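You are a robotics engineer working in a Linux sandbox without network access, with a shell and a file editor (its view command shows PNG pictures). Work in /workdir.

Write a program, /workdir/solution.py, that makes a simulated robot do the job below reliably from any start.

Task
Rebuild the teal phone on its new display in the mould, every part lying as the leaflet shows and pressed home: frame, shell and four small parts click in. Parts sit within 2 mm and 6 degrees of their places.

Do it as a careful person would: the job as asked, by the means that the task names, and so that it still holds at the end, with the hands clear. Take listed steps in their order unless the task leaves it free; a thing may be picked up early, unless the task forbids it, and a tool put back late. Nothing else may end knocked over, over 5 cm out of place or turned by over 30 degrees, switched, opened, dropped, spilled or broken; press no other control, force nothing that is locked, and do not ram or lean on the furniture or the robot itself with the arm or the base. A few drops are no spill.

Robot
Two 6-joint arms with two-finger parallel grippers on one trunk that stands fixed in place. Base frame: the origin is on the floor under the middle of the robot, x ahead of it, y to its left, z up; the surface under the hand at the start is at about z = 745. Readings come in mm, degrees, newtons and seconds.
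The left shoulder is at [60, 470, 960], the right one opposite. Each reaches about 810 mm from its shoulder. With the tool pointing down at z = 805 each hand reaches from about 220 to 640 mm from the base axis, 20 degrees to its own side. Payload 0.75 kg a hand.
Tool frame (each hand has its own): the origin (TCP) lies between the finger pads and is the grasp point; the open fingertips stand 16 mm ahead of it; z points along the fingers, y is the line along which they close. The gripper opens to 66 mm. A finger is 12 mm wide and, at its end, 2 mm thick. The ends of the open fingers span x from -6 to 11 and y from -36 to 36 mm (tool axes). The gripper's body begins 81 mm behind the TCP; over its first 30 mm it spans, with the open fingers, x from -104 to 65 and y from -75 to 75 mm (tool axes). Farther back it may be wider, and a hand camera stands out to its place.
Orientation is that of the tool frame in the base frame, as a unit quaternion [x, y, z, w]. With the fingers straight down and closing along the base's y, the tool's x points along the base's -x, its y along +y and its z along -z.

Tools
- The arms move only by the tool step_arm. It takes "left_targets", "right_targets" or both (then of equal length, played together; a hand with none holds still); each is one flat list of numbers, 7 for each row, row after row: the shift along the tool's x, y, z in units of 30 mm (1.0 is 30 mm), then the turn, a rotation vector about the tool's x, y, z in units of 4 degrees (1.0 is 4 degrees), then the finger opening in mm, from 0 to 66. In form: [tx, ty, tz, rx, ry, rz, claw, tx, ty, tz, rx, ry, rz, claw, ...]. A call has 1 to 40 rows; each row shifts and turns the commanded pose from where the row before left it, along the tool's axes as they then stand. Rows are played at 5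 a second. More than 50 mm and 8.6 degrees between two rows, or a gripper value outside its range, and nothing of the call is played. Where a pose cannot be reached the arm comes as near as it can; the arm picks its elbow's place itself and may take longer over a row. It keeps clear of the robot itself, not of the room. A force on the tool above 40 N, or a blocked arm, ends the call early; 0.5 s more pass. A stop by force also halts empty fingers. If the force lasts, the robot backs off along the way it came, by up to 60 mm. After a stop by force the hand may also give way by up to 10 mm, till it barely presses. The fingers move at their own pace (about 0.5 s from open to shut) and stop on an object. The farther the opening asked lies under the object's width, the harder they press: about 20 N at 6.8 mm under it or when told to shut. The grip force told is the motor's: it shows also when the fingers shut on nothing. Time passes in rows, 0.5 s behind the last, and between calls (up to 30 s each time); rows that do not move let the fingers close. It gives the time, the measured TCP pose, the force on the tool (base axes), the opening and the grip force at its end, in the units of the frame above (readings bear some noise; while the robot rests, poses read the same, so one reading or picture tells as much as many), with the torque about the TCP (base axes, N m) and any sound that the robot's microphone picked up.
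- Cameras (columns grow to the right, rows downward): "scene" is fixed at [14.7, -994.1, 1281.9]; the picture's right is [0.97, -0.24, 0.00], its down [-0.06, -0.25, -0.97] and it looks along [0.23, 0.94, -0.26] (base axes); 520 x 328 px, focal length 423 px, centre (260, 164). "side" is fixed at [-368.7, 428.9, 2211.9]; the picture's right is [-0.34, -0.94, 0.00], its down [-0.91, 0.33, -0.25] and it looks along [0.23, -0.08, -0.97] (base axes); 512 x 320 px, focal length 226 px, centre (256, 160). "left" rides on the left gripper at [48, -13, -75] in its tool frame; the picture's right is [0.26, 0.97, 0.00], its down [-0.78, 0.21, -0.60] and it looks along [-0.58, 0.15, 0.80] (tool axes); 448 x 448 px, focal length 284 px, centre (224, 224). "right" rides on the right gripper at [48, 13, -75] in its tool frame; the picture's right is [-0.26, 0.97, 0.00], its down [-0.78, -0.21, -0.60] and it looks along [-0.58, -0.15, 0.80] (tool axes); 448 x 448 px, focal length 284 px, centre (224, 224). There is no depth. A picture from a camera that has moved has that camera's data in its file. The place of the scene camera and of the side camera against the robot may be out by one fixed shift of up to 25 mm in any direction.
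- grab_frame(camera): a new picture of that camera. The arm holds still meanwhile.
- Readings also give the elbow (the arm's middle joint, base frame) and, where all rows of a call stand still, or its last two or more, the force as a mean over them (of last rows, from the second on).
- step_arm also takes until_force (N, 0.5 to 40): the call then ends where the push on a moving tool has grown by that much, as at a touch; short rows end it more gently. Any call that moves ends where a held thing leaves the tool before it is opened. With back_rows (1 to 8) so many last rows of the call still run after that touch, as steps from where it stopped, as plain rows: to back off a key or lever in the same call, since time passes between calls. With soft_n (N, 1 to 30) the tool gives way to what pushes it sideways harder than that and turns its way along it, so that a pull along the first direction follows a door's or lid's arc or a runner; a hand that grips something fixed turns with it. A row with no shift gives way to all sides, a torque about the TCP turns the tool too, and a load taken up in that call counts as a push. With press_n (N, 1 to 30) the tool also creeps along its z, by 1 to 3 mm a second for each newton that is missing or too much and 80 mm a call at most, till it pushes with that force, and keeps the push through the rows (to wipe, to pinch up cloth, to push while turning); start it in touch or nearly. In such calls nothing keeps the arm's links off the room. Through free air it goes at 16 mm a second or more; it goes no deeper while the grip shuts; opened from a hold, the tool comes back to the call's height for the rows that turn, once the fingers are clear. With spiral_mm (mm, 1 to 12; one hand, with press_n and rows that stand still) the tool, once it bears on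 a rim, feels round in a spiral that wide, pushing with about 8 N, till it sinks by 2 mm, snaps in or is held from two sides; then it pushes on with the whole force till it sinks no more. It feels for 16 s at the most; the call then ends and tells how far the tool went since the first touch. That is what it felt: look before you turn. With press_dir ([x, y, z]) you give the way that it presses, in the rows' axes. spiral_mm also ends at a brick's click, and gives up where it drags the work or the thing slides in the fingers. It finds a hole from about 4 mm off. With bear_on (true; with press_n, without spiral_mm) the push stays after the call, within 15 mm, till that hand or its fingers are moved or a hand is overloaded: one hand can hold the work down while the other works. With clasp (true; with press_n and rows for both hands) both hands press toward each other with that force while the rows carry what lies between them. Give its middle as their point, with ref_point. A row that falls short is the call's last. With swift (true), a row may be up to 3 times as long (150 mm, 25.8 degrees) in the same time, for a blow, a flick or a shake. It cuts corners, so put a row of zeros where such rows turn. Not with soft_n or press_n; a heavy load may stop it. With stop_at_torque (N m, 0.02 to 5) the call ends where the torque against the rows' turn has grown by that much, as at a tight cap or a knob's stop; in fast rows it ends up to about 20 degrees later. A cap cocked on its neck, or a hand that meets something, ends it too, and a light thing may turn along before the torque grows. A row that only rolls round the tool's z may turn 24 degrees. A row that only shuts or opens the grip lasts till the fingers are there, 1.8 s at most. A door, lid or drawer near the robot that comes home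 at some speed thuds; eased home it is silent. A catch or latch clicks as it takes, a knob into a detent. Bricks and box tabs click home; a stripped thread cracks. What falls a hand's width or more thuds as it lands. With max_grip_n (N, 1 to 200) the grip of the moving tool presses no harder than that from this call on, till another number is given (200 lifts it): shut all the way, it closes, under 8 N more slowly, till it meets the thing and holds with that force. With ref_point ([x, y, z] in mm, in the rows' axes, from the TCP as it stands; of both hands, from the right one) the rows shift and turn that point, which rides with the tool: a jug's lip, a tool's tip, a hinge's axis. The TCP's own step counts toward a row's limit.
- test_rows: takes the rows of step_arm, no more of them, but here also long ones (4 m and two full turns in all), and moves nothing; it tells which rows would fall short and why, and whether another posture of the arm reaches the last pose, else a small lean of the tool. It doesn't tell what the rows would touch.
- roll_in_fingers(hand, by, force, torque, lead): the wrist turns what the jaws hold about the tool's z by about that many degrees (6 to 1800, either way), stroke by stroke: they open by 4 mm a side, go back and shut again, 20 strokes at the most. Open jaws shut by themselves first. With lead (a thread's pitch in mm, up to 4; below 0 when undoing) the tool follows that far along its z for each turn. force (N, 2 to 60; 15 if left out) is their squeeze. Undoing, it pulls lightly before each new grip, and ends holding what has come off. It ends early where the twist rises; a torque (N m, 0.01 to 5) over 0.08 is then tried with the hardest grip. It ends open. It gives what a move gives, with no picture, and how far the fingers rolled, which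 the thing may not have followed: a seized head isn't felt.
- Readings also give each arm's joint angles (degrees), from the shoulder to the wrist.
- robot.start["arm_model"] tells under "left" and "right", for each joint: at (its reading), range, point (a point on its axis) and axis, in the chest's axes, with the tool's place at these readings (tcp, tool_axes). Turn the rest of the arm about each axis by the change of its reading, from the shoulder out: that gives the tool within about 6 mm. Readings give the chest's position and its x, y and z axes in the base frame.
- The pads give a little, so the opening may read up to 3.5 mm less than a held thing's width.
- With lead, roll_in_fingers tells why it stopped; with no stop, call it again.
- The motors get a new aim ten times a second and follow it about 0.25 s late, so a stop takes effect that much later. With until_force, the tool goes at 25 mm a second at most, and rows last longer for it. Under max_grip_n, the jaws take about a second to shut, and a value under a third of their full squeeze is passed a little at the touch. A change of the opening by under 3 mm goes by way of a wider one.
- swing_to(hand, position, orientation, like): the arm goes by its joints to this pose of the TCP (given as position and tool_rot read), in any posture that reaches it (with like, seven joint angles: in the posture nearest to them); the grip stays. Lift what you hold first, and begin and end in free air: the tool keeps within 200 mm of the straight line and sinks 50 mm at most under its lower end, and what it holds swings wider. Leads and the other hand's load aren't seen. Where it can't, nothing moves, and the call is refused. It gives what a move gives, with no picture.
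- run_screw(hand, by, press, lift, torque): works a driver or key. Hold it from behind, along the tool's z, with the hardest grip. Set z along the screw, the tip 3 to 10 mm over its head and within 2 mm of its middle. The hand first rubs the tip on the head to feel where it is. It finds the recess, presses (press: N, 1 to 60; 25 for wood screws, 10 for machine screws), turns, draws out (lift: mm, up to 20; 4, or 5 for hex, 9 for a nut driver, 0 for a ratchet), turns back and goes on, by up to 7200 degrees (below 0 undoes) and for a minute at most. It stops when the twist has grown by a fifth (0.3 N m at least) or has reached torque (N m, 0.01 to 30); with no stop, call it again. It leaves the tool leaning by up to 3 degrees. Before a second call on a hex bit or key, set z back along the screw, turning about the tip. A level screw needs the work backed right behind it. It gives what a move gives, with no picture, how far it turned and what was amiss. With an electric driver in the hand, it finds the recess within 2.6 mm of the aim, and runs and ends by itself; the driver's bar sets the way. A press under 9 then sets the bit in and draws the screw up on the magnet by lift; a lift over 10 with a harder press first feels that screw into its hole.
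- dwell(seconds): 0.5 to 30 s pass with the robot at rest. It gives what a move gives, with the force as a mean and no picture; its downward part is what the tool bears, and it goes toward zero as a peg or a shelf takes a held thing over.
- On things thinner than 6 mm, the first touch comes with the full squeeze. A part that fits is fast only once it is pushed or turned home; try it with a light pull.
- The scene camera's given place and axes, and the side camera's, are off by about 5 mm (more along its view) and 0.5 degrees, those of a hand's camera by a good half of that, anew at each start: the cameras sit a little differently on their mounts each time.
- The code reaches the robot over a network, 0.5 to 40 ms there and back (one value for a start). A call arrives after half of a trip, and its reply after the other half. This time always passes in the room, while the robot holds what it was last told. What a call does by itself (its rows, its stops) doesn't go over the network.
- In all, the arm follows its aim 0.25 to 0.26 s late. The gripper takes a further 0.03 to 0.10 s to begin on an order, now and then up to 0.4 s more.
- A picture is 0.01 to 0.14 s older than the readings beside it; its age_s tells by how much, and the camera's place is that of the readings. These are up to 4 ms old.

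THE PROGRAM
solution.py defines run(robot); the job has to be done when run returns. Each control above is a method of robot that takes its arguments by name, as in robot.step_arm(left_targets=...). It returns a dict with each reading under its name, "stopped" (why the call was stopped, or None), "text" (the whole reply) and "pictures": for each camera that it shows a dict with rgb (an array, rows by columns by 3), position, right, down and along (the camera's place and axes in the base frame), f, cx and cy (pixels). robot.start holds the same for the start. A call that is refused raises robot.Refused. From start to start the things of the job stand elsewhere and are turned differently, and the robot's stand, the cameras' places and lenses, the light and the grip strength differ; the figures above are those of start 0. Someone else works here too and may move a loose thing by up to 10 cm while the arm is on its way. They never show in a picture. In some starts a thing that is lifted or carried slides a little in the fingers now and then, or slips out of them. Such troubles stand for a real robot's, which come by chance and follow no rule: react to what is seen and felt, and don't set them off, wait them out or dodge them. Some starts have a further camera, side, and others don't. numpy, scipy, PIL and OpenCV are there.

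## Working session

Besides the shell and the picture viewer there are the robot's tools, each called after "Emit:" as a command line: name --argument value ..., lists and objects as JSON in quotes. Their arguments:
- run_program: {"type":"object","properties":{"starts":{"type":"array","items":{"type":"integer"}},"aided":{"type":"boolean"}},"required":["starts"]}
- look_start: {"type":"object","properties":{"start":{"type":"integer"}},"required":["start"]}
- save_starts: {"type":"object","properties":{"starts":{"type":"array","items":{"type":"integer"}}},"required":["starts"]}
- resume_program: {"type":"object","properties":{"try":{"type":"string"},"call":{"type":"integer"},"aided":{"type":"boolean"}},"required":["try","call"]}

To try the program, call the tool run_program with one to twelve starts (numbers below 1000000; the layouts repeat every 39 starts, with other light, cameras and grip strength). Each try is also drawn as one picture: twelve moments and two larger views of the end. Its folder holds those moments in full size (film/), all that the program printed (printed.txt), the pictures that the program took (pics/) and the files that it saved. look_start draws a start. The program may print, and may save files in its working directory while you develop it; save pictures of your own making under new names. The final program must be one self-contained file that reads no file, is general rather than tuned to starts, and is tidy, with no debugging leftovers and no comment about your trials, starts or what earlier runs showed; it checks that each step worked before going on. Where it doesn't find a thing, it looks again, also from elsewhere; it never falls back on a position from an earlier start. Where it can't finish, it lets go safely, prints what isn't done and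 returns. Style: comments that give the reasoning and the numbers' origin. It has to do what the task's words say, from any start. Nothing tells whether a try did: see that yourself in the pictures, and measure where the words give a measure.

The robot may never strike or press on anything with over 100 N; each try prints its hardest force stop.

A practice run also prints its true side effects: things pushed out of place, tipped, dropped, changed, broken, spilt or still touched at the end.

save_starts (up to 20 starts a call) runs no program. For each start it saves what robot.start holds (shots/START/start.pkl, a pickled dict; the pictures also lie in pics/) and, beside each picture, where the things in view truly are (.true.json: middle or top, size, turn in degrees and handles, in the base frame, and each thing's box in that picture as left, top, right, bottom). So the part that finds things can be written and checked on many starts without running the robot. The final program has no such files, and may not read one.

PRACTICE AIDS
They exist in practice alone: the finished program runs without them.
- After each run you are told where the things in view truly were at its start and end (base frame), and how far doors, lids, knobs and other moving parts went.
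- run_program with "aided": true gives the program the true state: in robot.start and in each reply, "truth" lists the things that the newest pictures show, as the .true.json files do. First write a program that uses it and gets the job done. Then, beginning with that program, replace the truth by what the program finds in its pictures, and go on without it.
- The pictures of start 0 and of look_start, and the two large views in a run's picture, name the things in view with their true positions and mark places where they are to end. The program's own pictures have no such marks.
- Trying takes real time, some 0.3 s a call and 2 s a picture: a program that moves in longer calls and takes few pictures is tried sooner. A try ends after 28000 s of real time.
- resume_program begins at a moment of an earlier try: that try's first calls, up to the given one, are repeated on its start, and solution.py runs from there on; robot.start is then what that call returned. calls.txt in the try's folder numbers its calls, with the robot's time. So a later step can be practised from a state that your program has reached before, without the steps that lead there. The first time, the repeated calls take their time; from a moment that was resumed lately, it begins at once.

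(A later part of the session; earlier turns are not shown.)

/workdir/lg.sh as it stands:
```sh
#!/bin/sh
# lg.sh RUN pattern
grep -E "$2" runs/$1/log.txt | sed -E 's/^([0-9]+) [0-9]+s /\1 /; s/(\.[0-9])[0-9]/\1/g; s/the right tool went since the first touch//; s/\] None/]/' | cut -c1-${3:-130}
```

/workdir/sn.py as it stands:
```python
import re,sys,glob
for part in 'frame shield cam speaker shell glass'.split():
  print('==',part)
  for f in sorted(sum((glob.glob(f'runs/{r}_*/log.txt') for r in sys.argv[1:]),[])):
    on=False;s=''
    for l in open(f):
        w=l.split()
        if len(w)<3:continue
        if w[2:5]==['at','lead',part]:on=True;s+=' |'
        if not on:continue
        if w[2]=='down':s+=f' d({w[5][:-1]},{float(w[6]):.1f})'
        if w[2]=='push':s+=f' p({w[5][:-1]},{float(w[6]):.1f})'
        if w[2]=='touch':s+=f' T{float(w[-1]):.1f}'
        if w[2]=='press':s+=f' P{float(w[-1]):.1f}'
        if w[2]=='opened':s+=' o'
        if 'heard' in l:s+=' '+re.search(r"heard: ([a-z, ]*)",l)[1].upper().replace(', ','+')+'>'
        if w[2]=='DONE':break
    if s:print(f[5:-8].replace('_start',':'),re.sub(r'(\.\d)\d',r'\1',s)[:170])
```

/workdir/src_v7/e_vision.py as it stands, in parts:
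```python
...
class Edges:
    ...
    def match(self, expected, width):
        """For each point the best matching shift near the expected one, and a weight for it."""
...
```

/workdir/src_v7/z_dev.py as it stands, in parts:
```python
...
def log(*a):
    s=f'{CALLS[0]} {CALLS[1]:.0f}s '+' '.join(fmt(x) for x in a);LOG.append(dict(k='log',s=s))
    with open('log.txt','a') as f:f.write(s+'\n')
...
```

```bash
cd /workdir && for s in 11 13 14 15; do echo == $s; ./lg.sh 033_start$s "FORCED|NUDGE|pinched|AGAIN|INSPECT|DONE" 150; done | awk '{print}' | grep -vE "DONE" | head -170
```

```text
== 11
154 INSPECT display 0.7 [-0.3 -0.1 -0.5 -0.2 -0.2 0.0] 0.3 4 T [296.0, -38.0, 768.0] yaw -87.0 tilt 0 [767.0, 769.0]
280 INSPECT frame 0.7 [-0.0 0.5 0.3 -0.2 0.0 -0.2] 0.8 4 T [297.0, -38.0, 773.0] yaw -88.0 tilt 0 [770.0, 775.0]
301 INSPECT frame 0.7 [-0.2 0.2 -0.7 -0.1 0.1 -0.1] 0.3 4 T [297.0, -38.0, 771.0] yaw -87.0 tilt 0 [769.0, 774.0]
347 FORCED [0.1 -1.1]
372 INSPECT vib 0.7 [-0.2 -1.3 0.4 -10.8 2.7 0.0] 1.4 4 T [312.0, 19.0, 773.0] yaw -79.0 tilt 16 [770.0, 776.0]
388 NUDGE vib [0.0 1.0] 11.0 0.0 -0.6 T [312.0, 19.0, 773.0] yaw -79.0 tilt 16 [770.0, 776.0]
401 NUDGE vib [0.0 1.0] 11.0 -0.5 0.0 T [312.0, 19.0, 773.0] yaw -79.0 tilt 16 [770.0, 776.0]
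402 pinched -0.9
414 INSPECT vib 0.7 [0.4 -0.2 -0.6 0.7 0.5 -0.0] 0.4 4 T [312.0, 18.0, 772.0] yaw -77.0 tilt 0 [770.0, 774.0]
462 FORCED [0.8 -0.7]
505 INSPECT selfie 0.5 [0.1 -0.3 -0.0 -0.4 -0.5 0.5] 0.3 4 T [279.0, 16.0, 773.0] yaw -87.0 tilt 0 [770.0, 775.0]
549 FORCED [-0.0 -1.1]
575 INSPECT ear 0.8 [-0.4 -1.6 0.9 -4.9 5.8 0.1] 1.6 4 T [295.0, 17.0, 773.0] yaw -87.0 tilt 6 [770.0, 775.0]
587 NUDGE ear [0.0 1.0] 6.0 1.2 0.7 T [295.0, 17.0, 773.0] yaw -87.0 tilt 6 [770.0, 775.0]
600 NUDGE ear [0.0 1.0] 6.0 1.7 0.7 T [295.0, 18.0, 773.0] yaw -88.0 tilt 6 [770.0, 775.0]
613 NUDGE ear [0.0 1.0] 6.0 1.9 0.4 T [295.0, 18.0, 773.0] yaw -88.0 tilt 6 [770.0, 775.0]
625 INSPECT ear 0.8 [-0.5 -1.6 1.0 -4.6 6.5 0.2] 1.6 4 T [295.0, 18.0, 773.0] yaw -88.0 tilt 6 [770.0, 775.0]
636 NUDGE ear [0.0 1.0] 6.0 2.3 0.8 T [295.0, 18.0, 773.0] yaw -88.0 tilt 6 [770.0, 775.0]
648 NUDGE ear [0.0 1.0] 6.0 2.4 1.2 T [295.0, 18.0, 773.0] yaw -88.0 tilt 6 [770.0, 775.0]
660 NUDGE ear [0.0 1.0] 6.0 2.3 0.7 T [295.0, 18.0, 773.0] yaw -88.0 tilt 6 [770.0, 775.0]
673 INSPECT ear 0.8 [-0.6 -1.5 1.0 -4.0 6.9 0.2] 1.5 4 T [295.0, 18.0, 773.0] yaw -88.0 tilt 6 [770.0, 775.0]
673 AGAIN ear [0.2 0.5]
724 INSPECT ear 0.9 [-0.0 -0.3 0.2 0.5 5.0 0.4] 0.3 4 T [296.0, 17.0, 772.0] yaw -87.0 tilt 0 [770.0, 774.0]
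794 INSPECT main 0.7 [-0.1 0.4 -0.0 -0.1 0.7 -0.4] 0.5 4 T [295.0, -3.0, 772.0] yaw -88.0 tilt 0 [770.0, 773.0]
866 INSPECT shield 0.9 [-0.2 0.0 1.0 -0.8 -0.7 -0.2] 0.2 4 T [285.0, 0.0, 774.0] yaw -88.0 tilt 0 [773.0, 775.0]
887 INSPECT shield 0.9 [-0.3 0.0 1.0 -0.9 -0.4 -0.3] 0.4 4 T [286.0, 0.0, 774.0] yaw -88.0 tilt 0 [773.0, 775.0]
927 FORCED [0.6 0.9]
951 INSPECT cam 0.7 [0.0 0.0 -0.2 0.4 0.2 0.5] 0.1 4 T [309.0, 2.0, 773.0] yaw -88.0 tilt 0 [771.0, 776.0]
1021 INSPECT charge 0.7 [-0.0 0.5 -0.1 0.2 0.0 2.7] 1.0 4 T [302.0, -87.0, 772.0] yaw -84.0 tilt 0 [770.0, 774.0]
1065 FORCED [1.1 0.0]
1089 INSPECT speaker 0.7 [-0.0 0.1 -0.2 0.4 -0.9 -0.2] 0.1 4 T [280.0, -88.0, 773.0] yaw -87.0 tilt 0 [770.0, 775.0]
1160 INSPECT jack 0.8 [-0.1 -0.1 -0.1 -0.8 -0.3 1.7] 0.3 4 T [319.0, -89.0, 772.0] yaw -87.0 tilt 0 [770.0, 775.0]
1208 FORCED [0.5 0.9]
1232 INSPECT batt 0.8 [0.6 1.2 1.1 -0.1 0.0 0.1] 1.2 4 T [298.0, -47.0, 774.0] yaw -87.0 tilt 0 [772.0, 777.0]
1244 NUDGE batt [-0.0 -1.0] 11.0 0.2 -0.4 T [298.0, -47.0, 774.0] yaw -87.0 tilt 0 [772.0, 777.0]
1256 NUDGE batt [-0.0 -1.0] 11.0 0.3 -0.4 T [298.0, -47.0, 774.0] yaw -87.0 tilt 0 [772.0, 777.0]
1268 NUDGE batt [-0.0 -1.0] 11.0 0.3 -0.3 T [298.0, -47.0, 774.0] yaw -87.0 tilt 0 [772.0, 777.0]
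1269 pinched -0.4
1283 INSPECT batt 0.7 [1.1 -0.2 0.4 -0.3 -1.7 0.2] 1.2 4 T [296.0, -48.0, 773.0] yaw -87.0 tilt 2 [770.0, 777.0]
1295 NUDGE batt [-1.0 0.0] 11.0 0.9 0.4 T [296.0, -48.0, 773.0] yaw -87.0 tilt 2 [770.0, 777.0]
1307 NUDGE batt [-1.0 0.0] 11.0 0.7 0.7 T [296.0, -48.0, 773.0] yaw -87.0 tilt 2 [770.0, 777.0]
1320 NUDGE batt [-1.0 0.0] 11.0 0.7 0.1 T [296.0, -48.0, 773.0] yaw -87.0 tilt 2 [770.0, 777.0]
1321 pinched -0.2
1335 INSPECT batt 0.8 [-0.0 -0.2 -0.2 -0.3 -0.1 0.0] 0.2 4 T [296.0, -47.0, 773.0] yaw -87.0 tilt 0 [770.0, 775.0]
1438 INSPECT shell 0.7 [-0.1 -0.3 -0.8 -0.2 0.0 -0.1] 0.5 4 T [296.0, -38.0, 774.0] yaw -87.0 tilt 0 [770.0, 778.0]
1492 FORCED [-1.0 -0.4]
1518 INSPECT glass 0.9 [-0.1 0.0 -0.3 0.6 1.4 -0.0] 0.1 4 T [308.0, 3.0, 778.0] yaw -77.0 tilt 0 [777.0, 780.0]
== 13
155 INSPECT display 0.8 [0.5 -0.4 -0.5 -0.0 0.2 -0.1] 0.6 4 T [263.0, -52.0, 768.0] yaw -91.0 tilt 0 [767.0, 769.0]
237 INSPECT frame 0.7 [0.2 -0.0 0.4 0.0 0.1 -0.4] 0.5 4 T [263.0, -52.0, 773.0] yaw -92.0 tilt 0 [770.0, 775.0]
256 INSPECT frame 0.7 [0.0 -0.1 -0.7 0.0 0.1 -0.3] 0.4 4 T [263.0, -52.0, 771.0] yaw -92.0 tilt 0 [769.0, 774.0]
301 FORCED [1.0 0.3]
371 INSPECT vib 0.7 [-0.1 0.1 -0.5 1.2 3.9 0.0] 0.1 4 T [284.0, 3.0, 772.0] yaw -82.0 tilt 0 [770.0, 774.0]
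455 INSPECT selfie 0.6 [0.1 0.2 0.2 4.3 4.7 -3.8] 0.7 1 T [250.0, 4.0, 773.0] yaw -91.0 tilt 0 [770.0, 775.0]
467 NUDGE selfie [-0.0 -1.0] 11.0 0.3 -0.3 T [250.0, 4.0, 773.0] yaw -91.0 tilt 0 [770.0, 775.0]
468 pinched -0.6
473 INSPECT selfie 0.7 [0.2 0.4 0.1 5.0 2.6 -3.2] 0.7 1 T [250.0, 4.0, 773.0] yaw -92.0 tilt 0 [770.0, 775.0]
484 NUDGE selfie [-0.0 -1.0] 11.0 0.1 -0.0 T [250.0, 4.0, 773.0] yaw -92.0 tilt 0 [770.0, 775.0]
485 pinched -0.9
490 INSPECT selfie 0.6 [-0.3 -1.3 0.7 3.5 -1.8 1.8] 1.7 1 T [248.0, 5.0, 773.0] yaw -93.0 tilt 160 [770.0, 777.0]
490 AGAIN selfie [0.1 0.4]
669 INSPECT selfie 0.6 [0.1 -0.7 1.8 -2.3 1.3 -2.3] 0.9 1 T [249.0, 4.0, 774.0] yaw 174.0 tilt 0 [772.0, 776.0]
681 NUDGE selfie [-0.0 1.0] 11.0 0.2 0.4 T [249.0, 4.0, 774.0] yaw 174.0 tilt 0 [772.0, 776.0]
682 pinched -0.5
687 INSPECT selfie 0.6 [0.2 0.2 0.1 6.4 2.5 -2.8] 0.5 1 T [250.0, 5.0, 773.0] yaw 178.0 tilt 0 [770.0, 775.0]
698 NUDGE selfie [-1.0 -0.0] 11.0 1.1 0.3 T [250.0, 5.0, 773.0] yaw 178.0 tilt 0 [770.0, 775.0]
711 NUDGE selfie [-1.0 -0.0] 11.0 1.5 0.1 T [250.0, 5.0, 773.0] yaw 178.0 tilt 0 [770.0, 775.0]
724 NUDGE selfie [-1.0 -0.0] 11.0 1.4 0.1 T [250.0, 5.0, 773.0] yaw 178.0 tilt 0 [770.0, 775.0]
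731 INSPECT selfie 0.6 [0.1 0.4 0.4 6.3 3.9 -3.0] 0.7 1 T [250.0, 5.0, 773.0] yaw 178.0 tilt 0 [770.0, 775.0]
731 AGAIN selfie [0.0 0.3]
773 INSPECT selfie 0.7 [-0.0 0.1 -0.1 6.2 4.4 -5.7] 0.6 1 T [250.0, 5.0, 773.0] yaw 179.0 tilt 0 [770.0, 775.0]
818 FORCED [0.5 1.0]
858 INSPECT ear 0.8 [0.4 1.3 1.6 -0.1 9.1 -0.7] 1.4 4 T [269.0, 3.0, 774.0] yaw -93.0 tilt 0 [772.0, 775.0]
870 NUDGE ear [-0.0 -1.0] 6.0 2.1 -0.7 T [269.0, 3.0, 774.0] yaw -93.0 tilt 0 [772.0, 775.0]
882 NUDGE ear [-0.0 -1.0] 6.0 2.6 -1.0 T [269.0, 3.0, 774.0] yaw -93.0 tilt 0 [772.0, 775.0]
895 NUDGE ear [-0.0 -1.0] 6.0 1.9 -1.2 T [269.0, 3.0, 774.0] yaw -92.0 tilt 0 [772.0, 775.0]
907 INSPECT ear 0.8 [0.6 1.4 1.5 1.1 7.2 -0.2] 1.4 4 T [269.0, 3.0, 774.0] yaw -92.0 tilt 0 [772.0, 775.0]
918 NUDGE ear [-0.0 -1.0] 6.0 2.5 -0.8 T [269.0, 3.0, 774.0] yaw -92.0 tilt 0 [772.0, 775.0]
931 NUDGE ear [-0.0 -1.0] 6.0 2.6 -1.2 T [269.0, 3.0, 774.0] yaw -92.0 tilt 0 [772.0, 775.0]
942 NUDGE ear [-0.0 -1.0] 6.0 2.1 -1.3 T [269.0, 3.0, 774.0] yaw -92.0 tilt 0 [772.0, 775.0]
955 INSPECT ear 0.8 [0.5 1.3 1.6 -0.3 9.1 -0.5] 1.3 4 T [269.0, 3.0, 774.0] yaw -92.0 tilt 0 [772.0, 775.0]
955 AGAIN ear [-0.1 -0.4]
1002 INSPECT ear 0.8 [-2.3 -0.2 1.2 0.7 20.1 1.2] 2.7 4 T [267.0, 5.0, 773.0] yaw -91.0 tilt 15 [770.0, 776.0]
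1013 NUDGE ear [1.0 0.0] 11.0 -0.8 0.8 T [267.0, 5.0, 773.0] yaw -91.0 tilt 15 [770.0, 776.0]
1027 NUDGE ear [1.0 0.0] 11.0 -0.0 0.2 T [267.0, 5.0, 773.0] yaw -91.0 tilt 15 [770.0, 776.0]
1028 pinched -0.7
1039 INSPECT ear 0.8 [-2.1 0.8 1.8 5.5 16.7 1.2] 2.3 4 T [268.0, 4.0, 774.0] yaw -90.0 tilt 14 [770.0, 777.0]
1051 NUDGE ear [1.0 -0.0] 11.0 -0.3 1.1 T [268.0, 4.0, 774.0] yaw -90.0 tilt 14 [770.0, 777.0]
1064 NUDGE ear [1.0 -0.0] 11.0 0.4 0.3 T [269.0, 4.0, 774.0] yaw -91.0 tilt 0 [772.0, 775.0]
1065 pinched -0.6
1077 INSPECT ear 0.9 [-0.3 0.8 0.8 7.0 8.2 -0.6] 0.9 4 T [268.0, 2.0, 773.0] yaw -93.0 tilt 6 [770.0, 775.0]
1077 AGAIN ear [-0.0 -0.6]
1126 INSPECT ear 0.9 [-0.5 -0.3 0.0 0.5 5.3 -0.2] 0.6 4 T [267.0, 3.0, 772.0] yaw -92.0 tilt 0 [770.0, 774.0]
1193 INSPECT main 0.8 [-0.3 0.3 0.0 0.2 0.3 -0.1] 0.4 4 T [264.0, -18.0, 772.0] yaw -92.0 tilt 0 [770.0, 773.0]
1239 FORCED [0.8 0.7]
1287 INSPECT shield 0.9 [0.0 0.7 1.3 -1.1 -1.1 -0.6] 0.9 1 T [256.0, -15.0, 774.0] yaw -93.0 tilt 0 [773.0, 775.0]
1305 INSPECT shield 0.9 [-0.0 -0.0 -0.0 -2.4 -1.0 -0.1] 0.1 1 T [256.0, -15.0, 772.0] yaw -93.0 tilt 0 [771.0, 774.0]
1378 INSPECT shield 0.9 [-0.1 -0.0 -0.1 -2.5 -0.9 -0.2] 0.2 1 T [255.0, -15.0, 772.0] yaw -93.0 tilt 0 [771.0, 774.0]
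1386 INSPECT cam 0.7 [0.2 0.2 -0.0 0.4 0.7 0.9] 0.4 4 T [279.0, -14.0, 773.0] yaw -92.0 tilt 0 [771.0, 775.0]
1394 INSPECT cam 0.7 [0.3 0.2 -0.0 0.8 1.0 1.2] 0.4 4 T [279.0, -14.0, 773.0] yaw -92.0 tilt 0 [771.0, 775.0]
1412 INSPECT cam 0.7 [0.2 0.2 -0.0 0.9 1.2 1.0] 0.4 4 T [278.0, -14.0, 773.0] yaw -92.0 tilt 0 [771.0, 776.0]
1457 FORCED [-1.1 -0.3]
1514 INSPECT charge 0.8 [0.1 0.5 -0.2 -0.1 1.1 3.2] 1.0 4 T [265.0, -102.0, 772.0] yaw -88.0 tilt 0 [770.0, 774.0]
1560 FORCED [-0.9 0.5]
1638 INSPECT speaker 0.8 [0.2 0.6 0.9 1.3 1.2 -1.6] 0.9 1 T [243.0, -102.0, 774.0] yaw -92.0 tilt 0 [772.0, 776.0]
1651 INSPECT speaker 0.9 [-0.2 0.6 -0.3 0.9 1.3 -1.1] 0.8 1 T [243.0, -101.0, 773.0] yaw -92.0 tilt 0 [770.0, 775.0]
1736 INSPECT jack 0.8 [-0.6 0.3 0.1 1.7 -1.0 0.9] 0.7 4 T [282.0, -105.0, 772.0] yaw -92.0 tilt 0 [770.0, 775.0]
1786 FORCED [-1.0 0.4]
1810 INSPECT batt 0.8 [-0.8 0.5 -0.5 -0.1 0.7 -0.1] 0.9 4 T [263.0, -61.0, 773.0] yaw -92.0 tilt 0 [770.0, 775.0]
1931 INSPECT shell 0.6 [1.2 3.0 0.6 0.3 0.2 -0.3] 3.4 4 T [266.0, -54.0, 776.0] yaw -92.0 tilt 0 [772.0, 779.0]
1998 INSPECT shell 0.6 [0.1 -0.1 -0.7 -0.1 0.1 -0.3] 0.5 4 T [263.0, -53.0, 774.0] yaw -92.0 tilt 0 [770.0, 778.0]
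2077 INSPECT glass 0.9 [-0.1 0.1 -0.3 1.3 2.7 -0.0] 0.1 4 T [278.0, -14.0, 778.0] yaw -92.0 tilt 0 [777.0, 780.0]
== 14
154 INSPECT display 0.8 [0.1 0.1 -0.6 0.1 0.0 0.0] 0.2 4 T [291.0, -37.0, 768.0] yaw -87.0 tilt 0 [767.0, 769.0]
318 INSPECT frame 0.7 [0.2 0.0 0.3 -0.1 -0.0 -0.0] 0.2 4 T [291.0, -37.0, 773.0] yaw -87.0 tilt 0 [770.0, 775.0]
337 INSPECT frame 0.7 [0.0 -0.2 -0.8 0.1 0.1 -0.0] 0.2 4 T [290.0, -37.0, 771.0] yaw -87.0 tilt 0 [769.0, 774.0]
381 FORCED [-0.5 -0.9]
406 INSPECT vib 0.7 [-0.4 -0.1 -0.5 -0.4 3.5 0.0] 0.5 4 T [305.0, 20.0, 772.0] yaw -86.0 tilt 0 [770.0, 774.0]
482 INSPECT selfie 0.5 [-0.1 -0.3 -0.1 -0.7 0.5 0.5] 0.3 4 T [272.0, 17.0, 773.0] yaw -87.0 tilt 0 [770.0, 775.0]
526 FORCED [-0.2 1.1]
565 INSPECT ear 0.9 [-1.6 1.2 1.6 0.6 8.1 0.4] 1.6 4 T [290.0, 19.0, 774.0] yaw -87.0 tilt 0 [772.0, 775.0]
577 NUDGE ear [1.0 -0.0] 11.0 -1.4 1.3 T [290.0, 19.0, 774.0] yaw -87.0 tilt 0 [772.0, 775.0]
590 NUDGE ear [1.0 -0.0] 11.0 -0.8 1.3 T [290.0, 19.0, 774.0] yaw -87.0 tilt 0 [772.0, 775.0]
602 NUDGE ear [1.0 -0.0] 11.0 -0.6 1.8 T [290.0, 19.0, 774.0] yaw -87.0 tilt 0 [772.0, 775.0]
615 INSPECT ear 0.9 [-1.5 1.2 1.6 0.5 8.3 0.6] 1.6 4 T [290.0, 19.0, 774.0] yaw -87.0 tilt 0 [772.0, 775.0]
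626 NUDGE ear [1.0 -0.0] 11.0 0.3 1.2 T [290.0, 19.0, 774.0] yaw -87.0 tilt 0 [772.0, 775.0]
638 NUDGE ear [1.0 -0.0] 11.0 -0.2 0.8 T [290.0, 19.0, 774.0] yaw -87.0 tilt 0 [772.0, 775.0]
651 NUDGE ear [1.0 -0.0] 11.0 -0.9 1.1 T [290.0, 19.0, 774.0] yaw -87.0 tilt 0 [772.0, 775.0]
663 INSPECT ear 0.9 [-1.5 1.2 1.6 0.5 8.4 0.5] 1.6 4 T [290.0, 19.0, 774.0] yaw -87.0 tilt 0 [772.0, 775.0]
663 AGAIN ear [0.5 -0.4]
710 INSPECT ear 0.7 [0.9 -0.3 0.6 1.5 -6.3 -2.7] 1.2 4 T [289.0, 18.0, 773.0] yaw -90.0 tilt 14 [770.0, 776.0]
722 NUDGE ear [-1.0 0.0] 11.0 0.4 -0.4 T [289.0, 18.0, 773.0] yaw -90.0 tilt 14 [770.0, 776.0]
734 NUDGE ear [-1.0 0.0] 11.0 -0.5 -1.1 T [289.0, 18.0, 773.0] yaw -90.0 tilt 14 [770.0, 776.0]
747 NUDGE ear [-1.0 0.0] 11.0 -1.0 -1.3 T [289.0, 18.0, 773.0] yaw -90.0 tilt 14 [770.0, 776.0]
759 INSPECT ear 0.8 [1.1 -0.4 0.7 0.6 -7.2 -2.2] 1.4 4 T [289.0, 18.0, 773.0] yaw -90.0 tilt 13 [770.0, 776.0]
771 NUDGE ear [-1.0 0.0] 11.0 0.1 -0.7 T [289.0, 18.0, 773.0] yaw -90.0 tilt 13 [770.0, 776.0]
784 NUDGE ear [-1.0 0.0] 11.0 0.0 -0.5 T [289.0, 18.0, 773.0] yaw -90.0 tilt 13 [770.0, 776.0]
796 NUDGE ear [-1.0 0.0] 11.0 0.3 -0.5 T [289.0, 18.0, 773.0] yaw -90.0 tilt 13 [770.0, 776.0]
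809 INSPECT ear 0.8 [1.1 -0.4 0.7 0.8 -6.6 -2.7] 1.4 4 T [289.0, 18.0, 773.0] yaw -90.0 tilt 13 [770.0, 776.0]
809 AGAIN ear [0.1 -0.3]
857 INSPECT ear 0.9 [-0.5 -0.1 0.1 0.5 5.3 0.1] 0.5 4 T [289.0, 19.0, 772.0] yaw -87.0 tilt 0 [770.0, 774.0]
972 INSPECT main 0.7 [-2.8 0.7 3.5 -0.0 0.1 -0.6] 3.1 4 T [289.0, 1.0, 775.0] yaw -87.0 tilt 1 [774.0, 776.0]
1020 INSPECT main 0.8 [-0.4 -0.4 -0.0 0.3 0.5 0.1] 0.5 4 T [289.0, -2.0, 772.0] yaw -87.0 tilt 0 [770.0, 773.0]
1091 INSPECT shield 0.8 [-0.0 0.0 0.9 -0.2 -0.8 -0.2] 0.0 4 T [279.0, 0.0, 774.0] yaw -87.0 tilt 0 [773.0, 775.0]
1113 INSPECT shield 0.8 [-0.1 0.1 1.0 -0.1 -1.0 -0.3] 0.2 4 T [279.0, 0.0, 774.0] yaw -87.0 tilt 0 [773.0, 775.0]
1152 FORCED [-0.7 -0.8]
1178 INSPECT cam 0.7 [-0.0 0.0 -0.2 1.4 0.9 0.4] 0.1 4 T [302.0, 3.0, 773.0] yaw -87.0 tilt 0 [771.0, 776.0]
1249 INSPECT charge 0.7 [0.2 0.2 -0.0 0.2 0.1 -0.0] 0.2 4 T [296.0, -86.0, 772.0] yaw -87.0 tilt 0 [770.0, 774.0]
1292 FORCED [0.6 -0.9]
1318 INSPECT speaker 0.7 [0.0 0.0 -0.1 0.4 -1.8 -0.1] 0.0 4 T [275.0, -87.0, 773.0] yaw -87.0 tilt 0 [770.0, 775.0]
1362 FORCED [-1.1 -0.0]
1401 INSPECT jack 0.7 [-1.3 0.2 1.0 6.1 5.3 0.9] 1.4 4 T [314.0, -86.0, 773.0] yaw -87.0 tilt 6 [770.0, 776.0]
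1412 NUDGE jack [1.0 -0.0] 11.0 0.2 -0.1 T [314.0, -86.0, 773.0] yaw -87.0 tilt 6 [770.0, 776.0]
1413 pinched 0.0
1425 INSPECT jack 0.8 [0.0 0.0 -0.0 -1.2 -0.8 0.2] 0.1 4 T [313.0, -88.0, 772.0] yaw -88.0 tilt 0 [770.0, 775.0]
1476 FORCED [-1.1 -0.0]
1502 INSPECT batt 0.8 [-1.5 -0.1 0.3 -0.1 1.5 -0.1] 1.5 4 T [291.0, -44.0, 773.0] yaw -87.0 tilt 2 [770.0, 777.0]
1513 NUDGE batt [1.0 0.0] 11.0 1.3 -0.5 T [291.0, -44.0, 773.0] yaw -87.0 tilt 2 [770.0, 777.0]
1526 NUDGE batt [1.0 0.0] 11.0 1.1 -0.2 T [291.0, -44.0, 773.0] yaw -87.0 tilt 2 [770.0, 777.0]
1539 NUDGE batt [1.0 0.0] 11.0 1.5 -0.2 T [291.0, -44.0, 773.0] yaw -87.0 tilt 2 [770.0, 777.0]
1552 INSPECT batt 0.8 [-1.5 -0.1 0.3 -0.1 1.7 -0.1] 1.6 4 T [291.0, -43.0, 773.0] yaw -87.0 tilt 2 [770.0, 777.0]
1562 NUDGE batt [1.0 0.0] 11.0 1.4 -0.2 T [291.0, -43.0, 773.0] yaw -87.0 tilt 2 [770.0, 777.0]
1574 NUDGE batt [1.0 0.0] 11.0 1.1 0.0 T [291.0, -43.0, 773.0] yaw -87.0 tilt 2 [770.0, 777.0]
1588 NUDGE batt [1.0 0.0] 11.0 1.3 -0.3 T [291.0, -44.0, 773.0] yaw -87.0 tilt 2 [770.0, 777.0]
1600 INSPECT batt 0.8 [-1.5 -0.1 0.3 -0.1 1.7 -0.1] 1.6 4 T [291.0, -43.0, 773.0] yaw -87.0 tilt 2 [770.0, 777.0]
1600 AGAIN batt [0.5 0.0]
1648 INSPECT batt 0.8 [0.3 0.0 0.2 -0.1 -1.2 0.2] 0.4 4 T [291.0, -45.0, 773.0] yaw -87.0 tilt 2 [770.0, 777.0]
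1659 NUDGE batt [-1.0 -0.0] 11.0 1.6 -0.0 T [291.0, -45.0, 773.0] yaw -87.0 tilt 2 [770.0, 777.0]
1671 NUDGE batt [-1.0 -0.0] 11.0 1.6 0.0 T [291.0, -45.0, 773.0] yaw -87.0 tilt 2 [770.0, 777.0]
```

```bash
cd /workdir && cat > nu.py <<'EOF'
import re,sys,glob
NOM=dict(display=768,frame=771,vib=772,ear=772,main=772,shield=772,charge=772,jack=772,selfie=773,cam=773,speaker=773,batt=773,shell=774,glass=778)
for f in sorted(glob.glob(f'runs/{sys.argv[1]}_*/log.txt')):
    seq={};cur=None;acts=''
    for l in open(f):
        w=l.split()
        if len(w)<3:continue
        k=w[2]
        if k=='FORCED':acts+='F'
        elif k=='gripped':acts+='G'
        elif k=='NUDGE':acts+='n'
        elif k=='pinched':acts+='P'
        elif k=='touch':acts+='t'
        elif k=='MISSED':acts+='M'
        elif k=='STRAY':acts+='S'
        elif k=='TEXT' and 'snap' in l:acts+='*'
        elif k=='TEXT' and 'pop' in l:acts+='!'
        elif k=='INSPECT':
            m=re.match(r'(\d+) \S+ INSPECT (\w+) (\S+) \[(.*?)\] (\S+) (\d) T \[(.*?)\] yaw (\S+) tilt (\S+)',l)
            if not m:continue
            p=m[2];z=float(m[7].split(',')[2]);t=float(m[9]);tw=m[4].split()
            seq.setdefault(p,[]).append(f"{acts}>{'H' if z<=NOM[p] and t<=1 else f'({float(tw[0]):.1f},{float(tw[1]):.1f})t{t:.0f}'}{'' if m[6]=='4' else '/v'+m[6]}");acts=''
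    print(f[5:-8])
    for p,s in seq.items():
        if len(s)>1+(p in('frame','shield')) or '/v' in ''.join(s) or '!' in ''.join(s):print('   ',p,' '.join(s))
EOF
python3 nu.py 033; python3 ins.py 033 | grep seated
```

```text
033_start11
    vib GF>(-0.3,-1.3)t16 nnP>H
    ear GF>(-0.5,-1.6)t6 nnn>(-0.6,-1.6)t6 nnn>(-0.6,-1.5)t6 G>H
    batt GF>(0.7,1.2)t0 nnnP>(1.2,-0.2)t2 nnnP>H
033_start13
    selfie G>H/v1 nP>H/v1 nP>(-0.4,-1.4)t160/v1 MSMSG>(0.1,-0.8)t0/v1 nP>H/v1 nnn>H/v1 G>H/v1
    ear GF>(0.5,1.4)t0 nnn>(0.6,1.4)t0 nnn>(0.5,1.3)t0 G>(-2.4,-0.3)t15 nnP>(-2.1,0.8)t14 nnP>(-0.4,0.9)t6 G>H
    shield GF>(0.0,0.8)t0/v1 t*>H/v1 G*!t>H/v1
    cam >H >H *t>H
    speaker GF>(0.2,0.7)t0/v1 *t>H/v1
    shell GS>(1.2,3.1)t0 G*>H
033_start14
    ear GF>(-1.6,1.3)t0 nnn>(-1.6,1.3)t0 nnn>(-1.6,1.2)t0 G>(0.9,-0.4)t14 nnn>(1.1,-0.4)t13 nnn>(1.1,-0.4)t13 G>H
    main GSG>(-2.8,0.8)t1 G>H
    jack GF>(-1.4,0.3)t6 nP>H
    batt GF>(-1.5,-0.1)t2 nnn>(-1.5,-0.1)t2 nnn>(-1.6,-0.1)t2 G>(0.3,0.0)t2 nnn>(0.3,-0.0)t2 nnn>(0.3,-0.0)t2 G>H
    shell G>(0.5,0.1)t0 *t>H
    glass G*!*>H
033_start15
    selfie GF>(-0.2,-1.1)t12 nP>H
    ear GF>(0.8,-0.2)t14 nnn>(0.9,-0.2)t13 nnn>(0.9,-0.1)t13 G>H
    batt GF>(-1.1,-0.7)t2 nnn>(-1.1,-0.7)t2 nnn>(-1.1,-0.8)t2 G>(0.8,-0.3)t2 nnn>(0.8,-0.3)t2 nnn>(0.8,-0.3)t2 G>(-0.2,-0.1)t2 nnn>(-0.2,-0.1)t2 nnn>(-0.2,-0.1)t2 G>H
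    glass G>(-0.1,0.0)t0 *t>H
033_start16
    vib G>(-1.1,0.0)t12 nP>H
    selfie G>(0.1,-1.0)t11 nP>H
    speaker G>(-0.2,0.3)t0 *t>H
    batt GF>(-0.7,1.1)t0 nnP>(-0.6,1.2)t2 nP>(-0.4,0.8)t2 G>H
    shell G>(0.5,0.0)t0 *t>H
    glass GF>(-0.0,0.0)t0 *t>H
033_start17
    vib GF>(-1.4,-0.2)t15 nP>H
    selfie GF>(1.2,0.8)t0 nP>(0.2,1.4)t12 nnP>H
    ear GF>(-0.8,-1.4)t6 nnn>(-0.8,-1.3)t6 nnn>(-0.6,-1.2)t6 MS>(-0.8,-1.0)t6 nnn>H
    charge GF>(-0.5,1.6)t14 G>H
033_start18
    shield GF*>(-0.1,-0.3)t0 t>(-0.2,-0.2)t0 GF*!t>(-0.6,0.1)t0
    cam t>(0.3,0.5)t0 *t>H
    charge GF>(1.3,0.8)t12 G>(-0.9,-0.8)t15 G>H
    speaker G>H *t>H
    shell G>(0.5,-0.6)t0 *t>H
033_start19
    selfie GF>(-0.0,-1.2)t12 nP>H
    ear GF>(-0.3,-1.6)t6 nnn>(-0.2,-1.5)t6 nnn>(-0.3,-1.6)t6 MS>(-0.6,-1.2)t6 nnn>(-0.6,-1.1)t6 nnn>(-0.5,-1.2)t6 G>H
    jack GF>(0.6,1.6)t0 nnnP>H
    shell G>(0.6,0.2)t0 *t>H
display: seated n=8 z -0.53±0.03 [-0.61,-0.49] aside max 0.62 tilt max 0.4 share min 0.77 views {4}
frame: seated n=8 z -0.80±0.04 [-0.86,-0.74] aside max 0.48 tilt max 0.3 share min 0.69 views {4}
vib: seated n=8 z -0.57±0.06 [-0.68,-0.50] aside max 0.50 tilt max 4.1 share min 0.73 views {4}
selfie: seated n=12 z -0.08±0.25 [-0.43,0.43] aside max 0.73 tilt max 7.7 share min 0.51 views {1, 4}
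ear: seated n=8 z 0.11±0.10 [-0.06,0.23] aside max 0.68 tilt max 7.3 share min 0.91 views {4}
main: seated n=8 z 0.02±0.06 [-0.06,0.13] aside max 0.74 tilt max 0.7 share min 0.76 views {4}
shield: seated n=5 z -0.12±0.08 [-0.26,-0.03] aside max 0.81 tilt max 2.7 share min 0.91 views {1, 4}
cam: seated n=10 z -0.14±0.10 [-0.27,0.00] aside max 0.54 tilt max 2.2 share min 0.73 views {4}
charge: seated n=8 z -0.19±0.09 [-0.30,-0.04] aside max 1.09 tilt max 1.8 share min 0.74 views {4}
speaker: seated n=9 z -0.29±0.09 [-0.42,-0.14] aside max 0.86 tilt max 1.9 share min 0.75 views {1, 4}
jack: seated n=8 z 0.02±0.12 [-0.14,0.22] aside max 1.09 tilt max 5.6 share min 0.75 views {4}
batt: seated n=8 z -0.33±0.15 [-0.59,-0.06] aside max 0.90 tilt max 0.7 share min 0.74 views {4}
shell: seated n=8 z -0.66±0.17 [-0.87,-0.37] aside max 0.78 tilt max 1.0 share min 0.55 views {4}
glass: seated n=8 z -0.33±0.06 [-0.41,-0.22] aside max 0.49 tilt max 3.6 share min 0.81 views {4}
```

View /workdir/runs/033_start13/film.png

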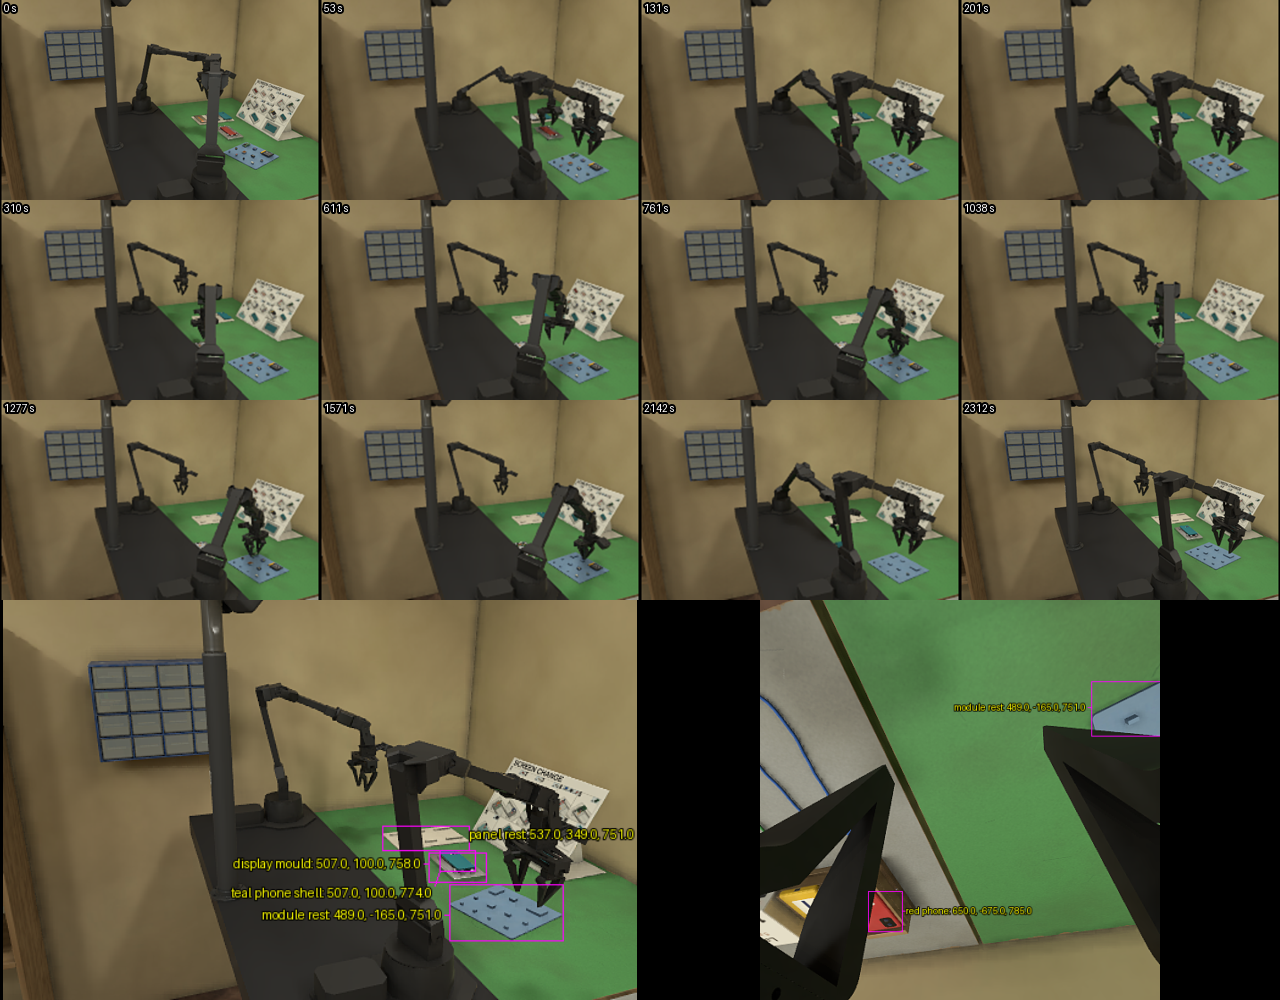

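```bash
cd /workdir && python3 ins.py 033 | grep -A12 "^shield" | head -12; python3 sn.py 033 | grep -i shield; for s in 11 14 18; do echo == $s; awk '/grasp shield/{p=1} /DONE shield/{p=0} p' runs/033_start$s/log.txt | grep -vE " fix | measure " | sed -E 's/^([0-9]+) [0-9]+s /\1 /' | cut -c1-150; done
```

```text
shield: seated n=5 z -0.12±0.08 [-0.26,-0.03] aside max 0.81 tilt max 2.7 share min 0.91 views {1, 4}
    z 0.88 aside 0.60 xy 0.0 -0.6 tilt 1.1 | true tilt 0 z 774 share 0.88 033:16:677
    z 0.90 aside 0.93 xy -0.6 0.1 tilt 0.9 | true tilt 0 z 774 share 0.82 033:18:800
    z 0.95 aside 0.40 xy -0.2 -0.2 tilt 1.3 | true tilt 0 z 774 share 0.85 033:18:710
    z 0.95 aside 0.97 xy -0.5 -0.9 tilt 0.9 | true tilt 0 z 774 share 0.86 033:19:957
    z 0.96 aside 0.35 xy -0.1 -0.3 tilt 1.3 | true tilt 0 z 774 share 0.87 033:18:691
    z 0.96 aside 1.01 xy -0.3 -1.0 tilt 1.1 | true tilt 0 z 774 share 0.85 033:19:936
    z 0.98 aside 0.08 xy -0.0 0.0 tilt 0.8 | true tilt 0 z 774 share 0.88 033:14:1091
    z 1.00 aside 0.22 xy -0.1 0.1 tilt 1.0 | true tilt 0 z 774 share 0.88 033:14:1113
    z 1.05 aside 0.48 xy -0.4 0.1 tilt 1.0 | true tilt 0 z 774 share 0.92 033:11:887
    z 1.06 aside 0.28 xy -0.2 0.0 tilt 1.1 | true tilt 0 z 774 share 0.90 033:11:866
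    z 1.08 aside 0.82 xy 0.1 -0.7 tilt 0.9 | true tilt 0 z 774 share 0.90 033:17:899
== shield
== 11
794 grasp shield [0.00 0.00 0.50] -0.00 25.20 37.20 True None
794 goal [278.3 3.14 770.3] -87.03
817 at part shield [0.38 -0.07 0.03 0.07 0.18 0.06] 0.09 -3.70
819 gripped 0.00 [-0.37 0.17 -0.26]
840 carried 17 z -1.42 1.35 xy 2.03
850 at lead shield [0.34 -0.18 1.50] 1.20
852 down [-0.29 0.16 0.89] 3.50
853 relaxed [-0.34 0.08 0.88] -2.40
854 seen [-0.28 0.00 0.99] T [285.0, 0.0, 773.0] yaw -88.0 tilt 0 [772.0, 775.0]
855 TEXT ['heard: snap'] None
855 opened 7.10
866 phone 0.59 [-0.02 -0.03 -0.01 -0.02 -0.00 0.02]
866 INSPECT shield 0.90 [-0.20 0.04 1.06 -0.83 -0.79 -0.22] 0.28 4 T [285.0, 0.0, 774.0] yaw -88.0 tilt 0 [773.0, 775.0]
874 touch shield [0.57 0.55 -0.01] 3.35
875   press 8.25
887 phone 0.58 [-0.05 -0.02 -0.01 -0.01 -0.00 0.01]
887 INSPECT shield 0.92 [-0.39 0.07 1.05 -0.95 -0.43 -0.35] 0.48 4 T [286.0, 0.0, 774.0] yaw -88.0 tilt 0 [773.0, 775.0]
== 14
1020 grasp shield [0.00 0.00 0.50] -0.00 25.20 37.20 True None
1020 goal [279.2 1.05 769.4] -86.89
1043 at part shield [0.27 0.80 -0.12 -0.12 0.22 0.25] 0.13 -3.00
1045 gripped -0.20 [-0.08 0.33 -0.15]
1065 carried 17 z -1.47 1.97 xy 1.93
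1075 at lead shield [0.86 0.25 0.83] 0.80
1077 down [0.32 -0.00 0.22] 3.10
1078 relaxed [0.32 -0.01 0.22] -2.20
1079 seen [-0.47 0.10 0.37] T [279.0, 0.0, 773.0] yaw -87.0 tilt 0 [772.0, 775.0]
1080 TEXT ['heard: snap'] None
1080 opened 7.00
1091 phone 0.57 [0.03 0.02 -0.00 0.01 0.00 0.03]
1091 INSPECT shield 0.88 [-0.00 0.04 0.98 -0.22 -0.80 -0.21] 0.08 4 T [279.0, 0.0, 774.0] yaw -87.0 tilt 0 [773.0, 775.0]
1099 touch shield [0.65 0.37 -0.33] 7.00
1100   press 6.70
1101   press 9.80
1113 phone 0.57 [0.02 0.01 -0.00 0.00 0.00 0.01]
1113 INSPECT shield 0.88 [-0.10 0.13 1.00 -0.18 -1.03 -0.35] 0.22 4 T [279.0, 0.0, 774.0] yaw -87.0 tilt 0 [773.0, 775.0]
== 18
620 grasp shield [0.00 0.00 0.50] -0.00 25.20 37.20 True None
620 goal [278.5 -2.37 770.1] -87.71
643 at part shield [-0.03 -0.72 0.32 -0.15 0.15 0.23] -0.23 -3.50
645 gripped 0.00 [-0.05 -0.04 -0.21]
666 carried 17 z -1.08 1.30 xy 1.89
666 FORCED [0.42 -1.07]
676 at lead shield [-0.10 0.14 2.11] 0.00
678 down [-0.44 0.11 0.93] 3.50
679 relaxed [-0.64 0.11 0.83] -0.60
680 seen [-0.28 0.68 0.80] T [273.0, -5.0, 773.0] yaw -88.0 tilt 1 [772.0, 775.0]
681 TEXT ['heard: snap'] None
681 opened 6.80
691 phone 0.63 [-0.03 -0.01 -0.03 -0.01 -0.01 0.04]
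691 INSPECT shield 0.87 [-0.08 -0.30 0.96 -0.39 -1.28 -0.34] 0.35 4 T [273.0, -5.0, 774.0] yaw -88.0 tilt 0 [773.0, 775.0]
699 touch shield [0.83 0.41 0.21] 8.80
710 phone 0.62 [-0.02 -0.01 -0.02 -0.01 -0.01 0.03]
710 INSPECT shield 0.85 [-0.21 -0.20 0.95 -0.44 -1.18 -0.65] 0.40 4 T [273.0, -5.0, 774.0] yaw -88.0 tilt 0 [773.0, 775.0]
```

```bash
cd /workdir && for d in runs/03[123]_*; do echo -n "${d:5} : "; awk '/grasp shield/{p=1} /DONE shield/{p=0} p' $d/log.txt | grep -E "down |seen |TEXT|opened|INSPECT|touch|  press" | sed -E 's/^([0-9]+) [0-9]+s //; s/ yaw.*//; s/INSPECT shield [0-9.]+ \[\S+ \S+ (\S+) .*T \[.*, ([0-9]+)\.0\]/I(\1,\2)/; s/seen \[\S+ \S+ (\S+)\] T \[.*, ([0-9]+)\.0\]/s(\1,\2)/; s/down \[\S+ \S+ (\S+)\] (\S+)/d(\1,\2N)/; s/TEXT ..heard: (.*).. None/<\1>/; s/opened.*/open/; s/touch shield \[\S+ \S+ (\S+)\] (\S+)/t(\1,\2N)/; s/ *press /p/' | tr '\n' ' ' | cut -c1-260; echo; done; cat sn.py
```

```text
031_start1 : 
031_start10 : 
031_start12 : d(0.85,2.70N) s(0.32,773) <snap> open I(1.32,774) 

031_start26 : d(0.43,3.50N) s(-0.42,773) d(-0.30,4.30N) s(-0.52,773) d(-0.30,5.10N) s(-0.64,773) open I(1.17,774) t(-0.38,2.60N) p[0.02 0.22 -0.78] 4.60 <snap> p[-0.24 -0.06 -1.68] 6.60 I(-0.16,772) 

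031_start29 : d(1.28,2.90N) s(-0.45,774) open I(1.00,774) t(-0.53,5.20N) p[0.11 1.14 -0.72] 5.20 <snap, pop> p[0.08 0.43 -1.73] 3.80 <snap> p[0.18 0.42 -1.43] 9.80 I(-0.22,772) 

031_start31 : d(0.67,5.10N) s(0.76,774) open I(0.92,774) t(0.15,3.50N) <snap> p[-0.02 -0.29 -0.85] 2.90 I(-0.17,772) 

031_start4 : 
031_start42 : d(0.36,2.60N) s(-0.57,774) open I(1.02,774) t(-1.07,6.00N) <snap> p[0.21 0.07 -1.77] 7.60 I(-0.25,772) 

031_start45 : d(0.97,3.80N) s(0.33,773) open I(1.18,774) t(-0.06,4.80N) <snap, pop> p[-0.22 0.70 -1.27] 7.30 p[-0.23 0.74 -1.14] 8.50 p[-0.22 0.74 -1.14] 9.10 p[-0.31 0.54 -1.24] 10.40 <snap> I(-0.05,772) 

031_start46 : 
031_start8 : 
031_start9 : TEXT ["right hand out of reach, approached as far as the arm can: row 6 (row 6: the arm would meet the robot's body; short by 9.0 mm and 7.0 degrees)"] None 

032_start0 : d(0.76,3.30N) s(0.41,773) <pop> open I(1.22,775) d(0.84,3.10N) s(0.44,774) d(0.45,4.60N) s(0.62,774) d(0.69,2.70N) s(0.58,774) d(0.26,3.10N) s(0.52,774) d(0.13,3.30N) s(0.46,775) open I(1.25,775) d(0.33,2.70N) s(-0.10,774) d(0.98,4.00N) s(0.78,775) open 

032_start2 : 
032_start26 : d(0.35,3.40N) s(-0.79,774) open I(1.15,774) <snap> t(-1.28,8.60N) I(-0.00,772) 

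032_start3 : 
032_start40 : d(1.07,3.50N) s(0.97,773) open I(1.11,774) t(-0.05,3.30N) p4.70 p5.90 p7.60 <snap> p9.50 <pop> I(-0.08,772) <snap> t(-0.17,7.65N) I(-0.07,772) 

032_start43 : 
032_start44 : 
032_start5 : d(1.21,3.10N) <snap> s(0.32,773) open I(-0.22,772) 

032_start6 : TEXT ['stopped (right hand): the held thing left the tool; the commanded pose is now the measured one'] stopped (right hand): the held thing left the tool; the commanded pose is now the measured one d(1.00,3.80N) s(-0.21,774) d(0.03,3.20N) s(-0.31,774) open I(

032_start7 : 
033_start11 : d(0.89,3.50N) s(0.99,773) <snap> open I(1.06,774) t(-0.01,3.35N) p8.25 I(1.05,774) 

033_start13 : d(3.26,4.40N) s(3.02,775) d(1.52,4.90N) s(1.58,774) d(1.69,3.00N) s(1.32,774) open I(1.31,774) t(0.95,4.10N) p3.60 p6.50 p7.40 <snap> p8.40 I(-0.03,772) 

033_start14 : d(0.22,3.10N) s(0.37,773) <snap> open I(0.98,774) t(-0.33,7.00N) p6.70 p9.80 I(1.00,774) 

033_start15 : d(0.65,4.30N) s(0.60,773) d(0.52,3.70N) s(0.42,773) d(0.47,3.50N) s(0.45,773) open I(1.29,774) <snap> t(-1.69,8.60N) I(-0.06,772) 

033_start16 : d(1.14,3.20N) s(1.12,774) open I(0.88,774) t(0.31,4.55N) <snap> p1.45 I(-0.26,772) 

033_start17 : d(0.98,3.40N) s(0.63,773) d(1.08,2.55N) s(0.31,773) open I(1.08,774) t(-0.41,5.80N) <snap> p5.20 I(-0.17,772) 

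033_start18 : d(0.93,3.50N) s(0.80,773) <snap> open I(0.96,774) t(0.21,8.80N) I(0.95,774) 

033_start19 : d(0.48,3.70N) s(0.81,773) <snap> open I(0.96,774) t(0.39,3.00N) p5.30 p7.50 p8.80 I(0.95,774) 

import re,sys,glob
for part in 'frame shield cam speaker shell glass'.split():
  print('==',part)
  for f in sorted(sum((glob.glob(f'runs/{r}_*/log.txt') for r in sys.argv[1:]),[])):
    on=False;s=''
    for l in open(f):
        w=l.split()
        if len(w)<3:continue
        if w[2:5]==['at','lead',part]:on=True;s+=' |'
        if not on:continue
        if w[2]=='down':s+=f' d({w[5][:-1]},{float(w[6]):.1f})'
        if w[2]=='push':s+=f' p({w[5][:-1]},{float(w[6]):.1f})'
        if w[2]=='touch':s+=f' T{float(w[-1]):.1f}'
        if w[2]=='press':s+=f' P{float(w[-1]):.1f}'
        if w[2]=='opened':s+=' o'
        if 'heard' in l:s+=' '+re.search(r"heard: ([a-z, ]*)",l)[1].upper().replace(', ','+')+'>'
        if w[2]=='DONE':break
    if s:print(f[5:-8].replace('_start',':'),re.sub(r'(\.\d)\d',r'\1',s)[:170])
```

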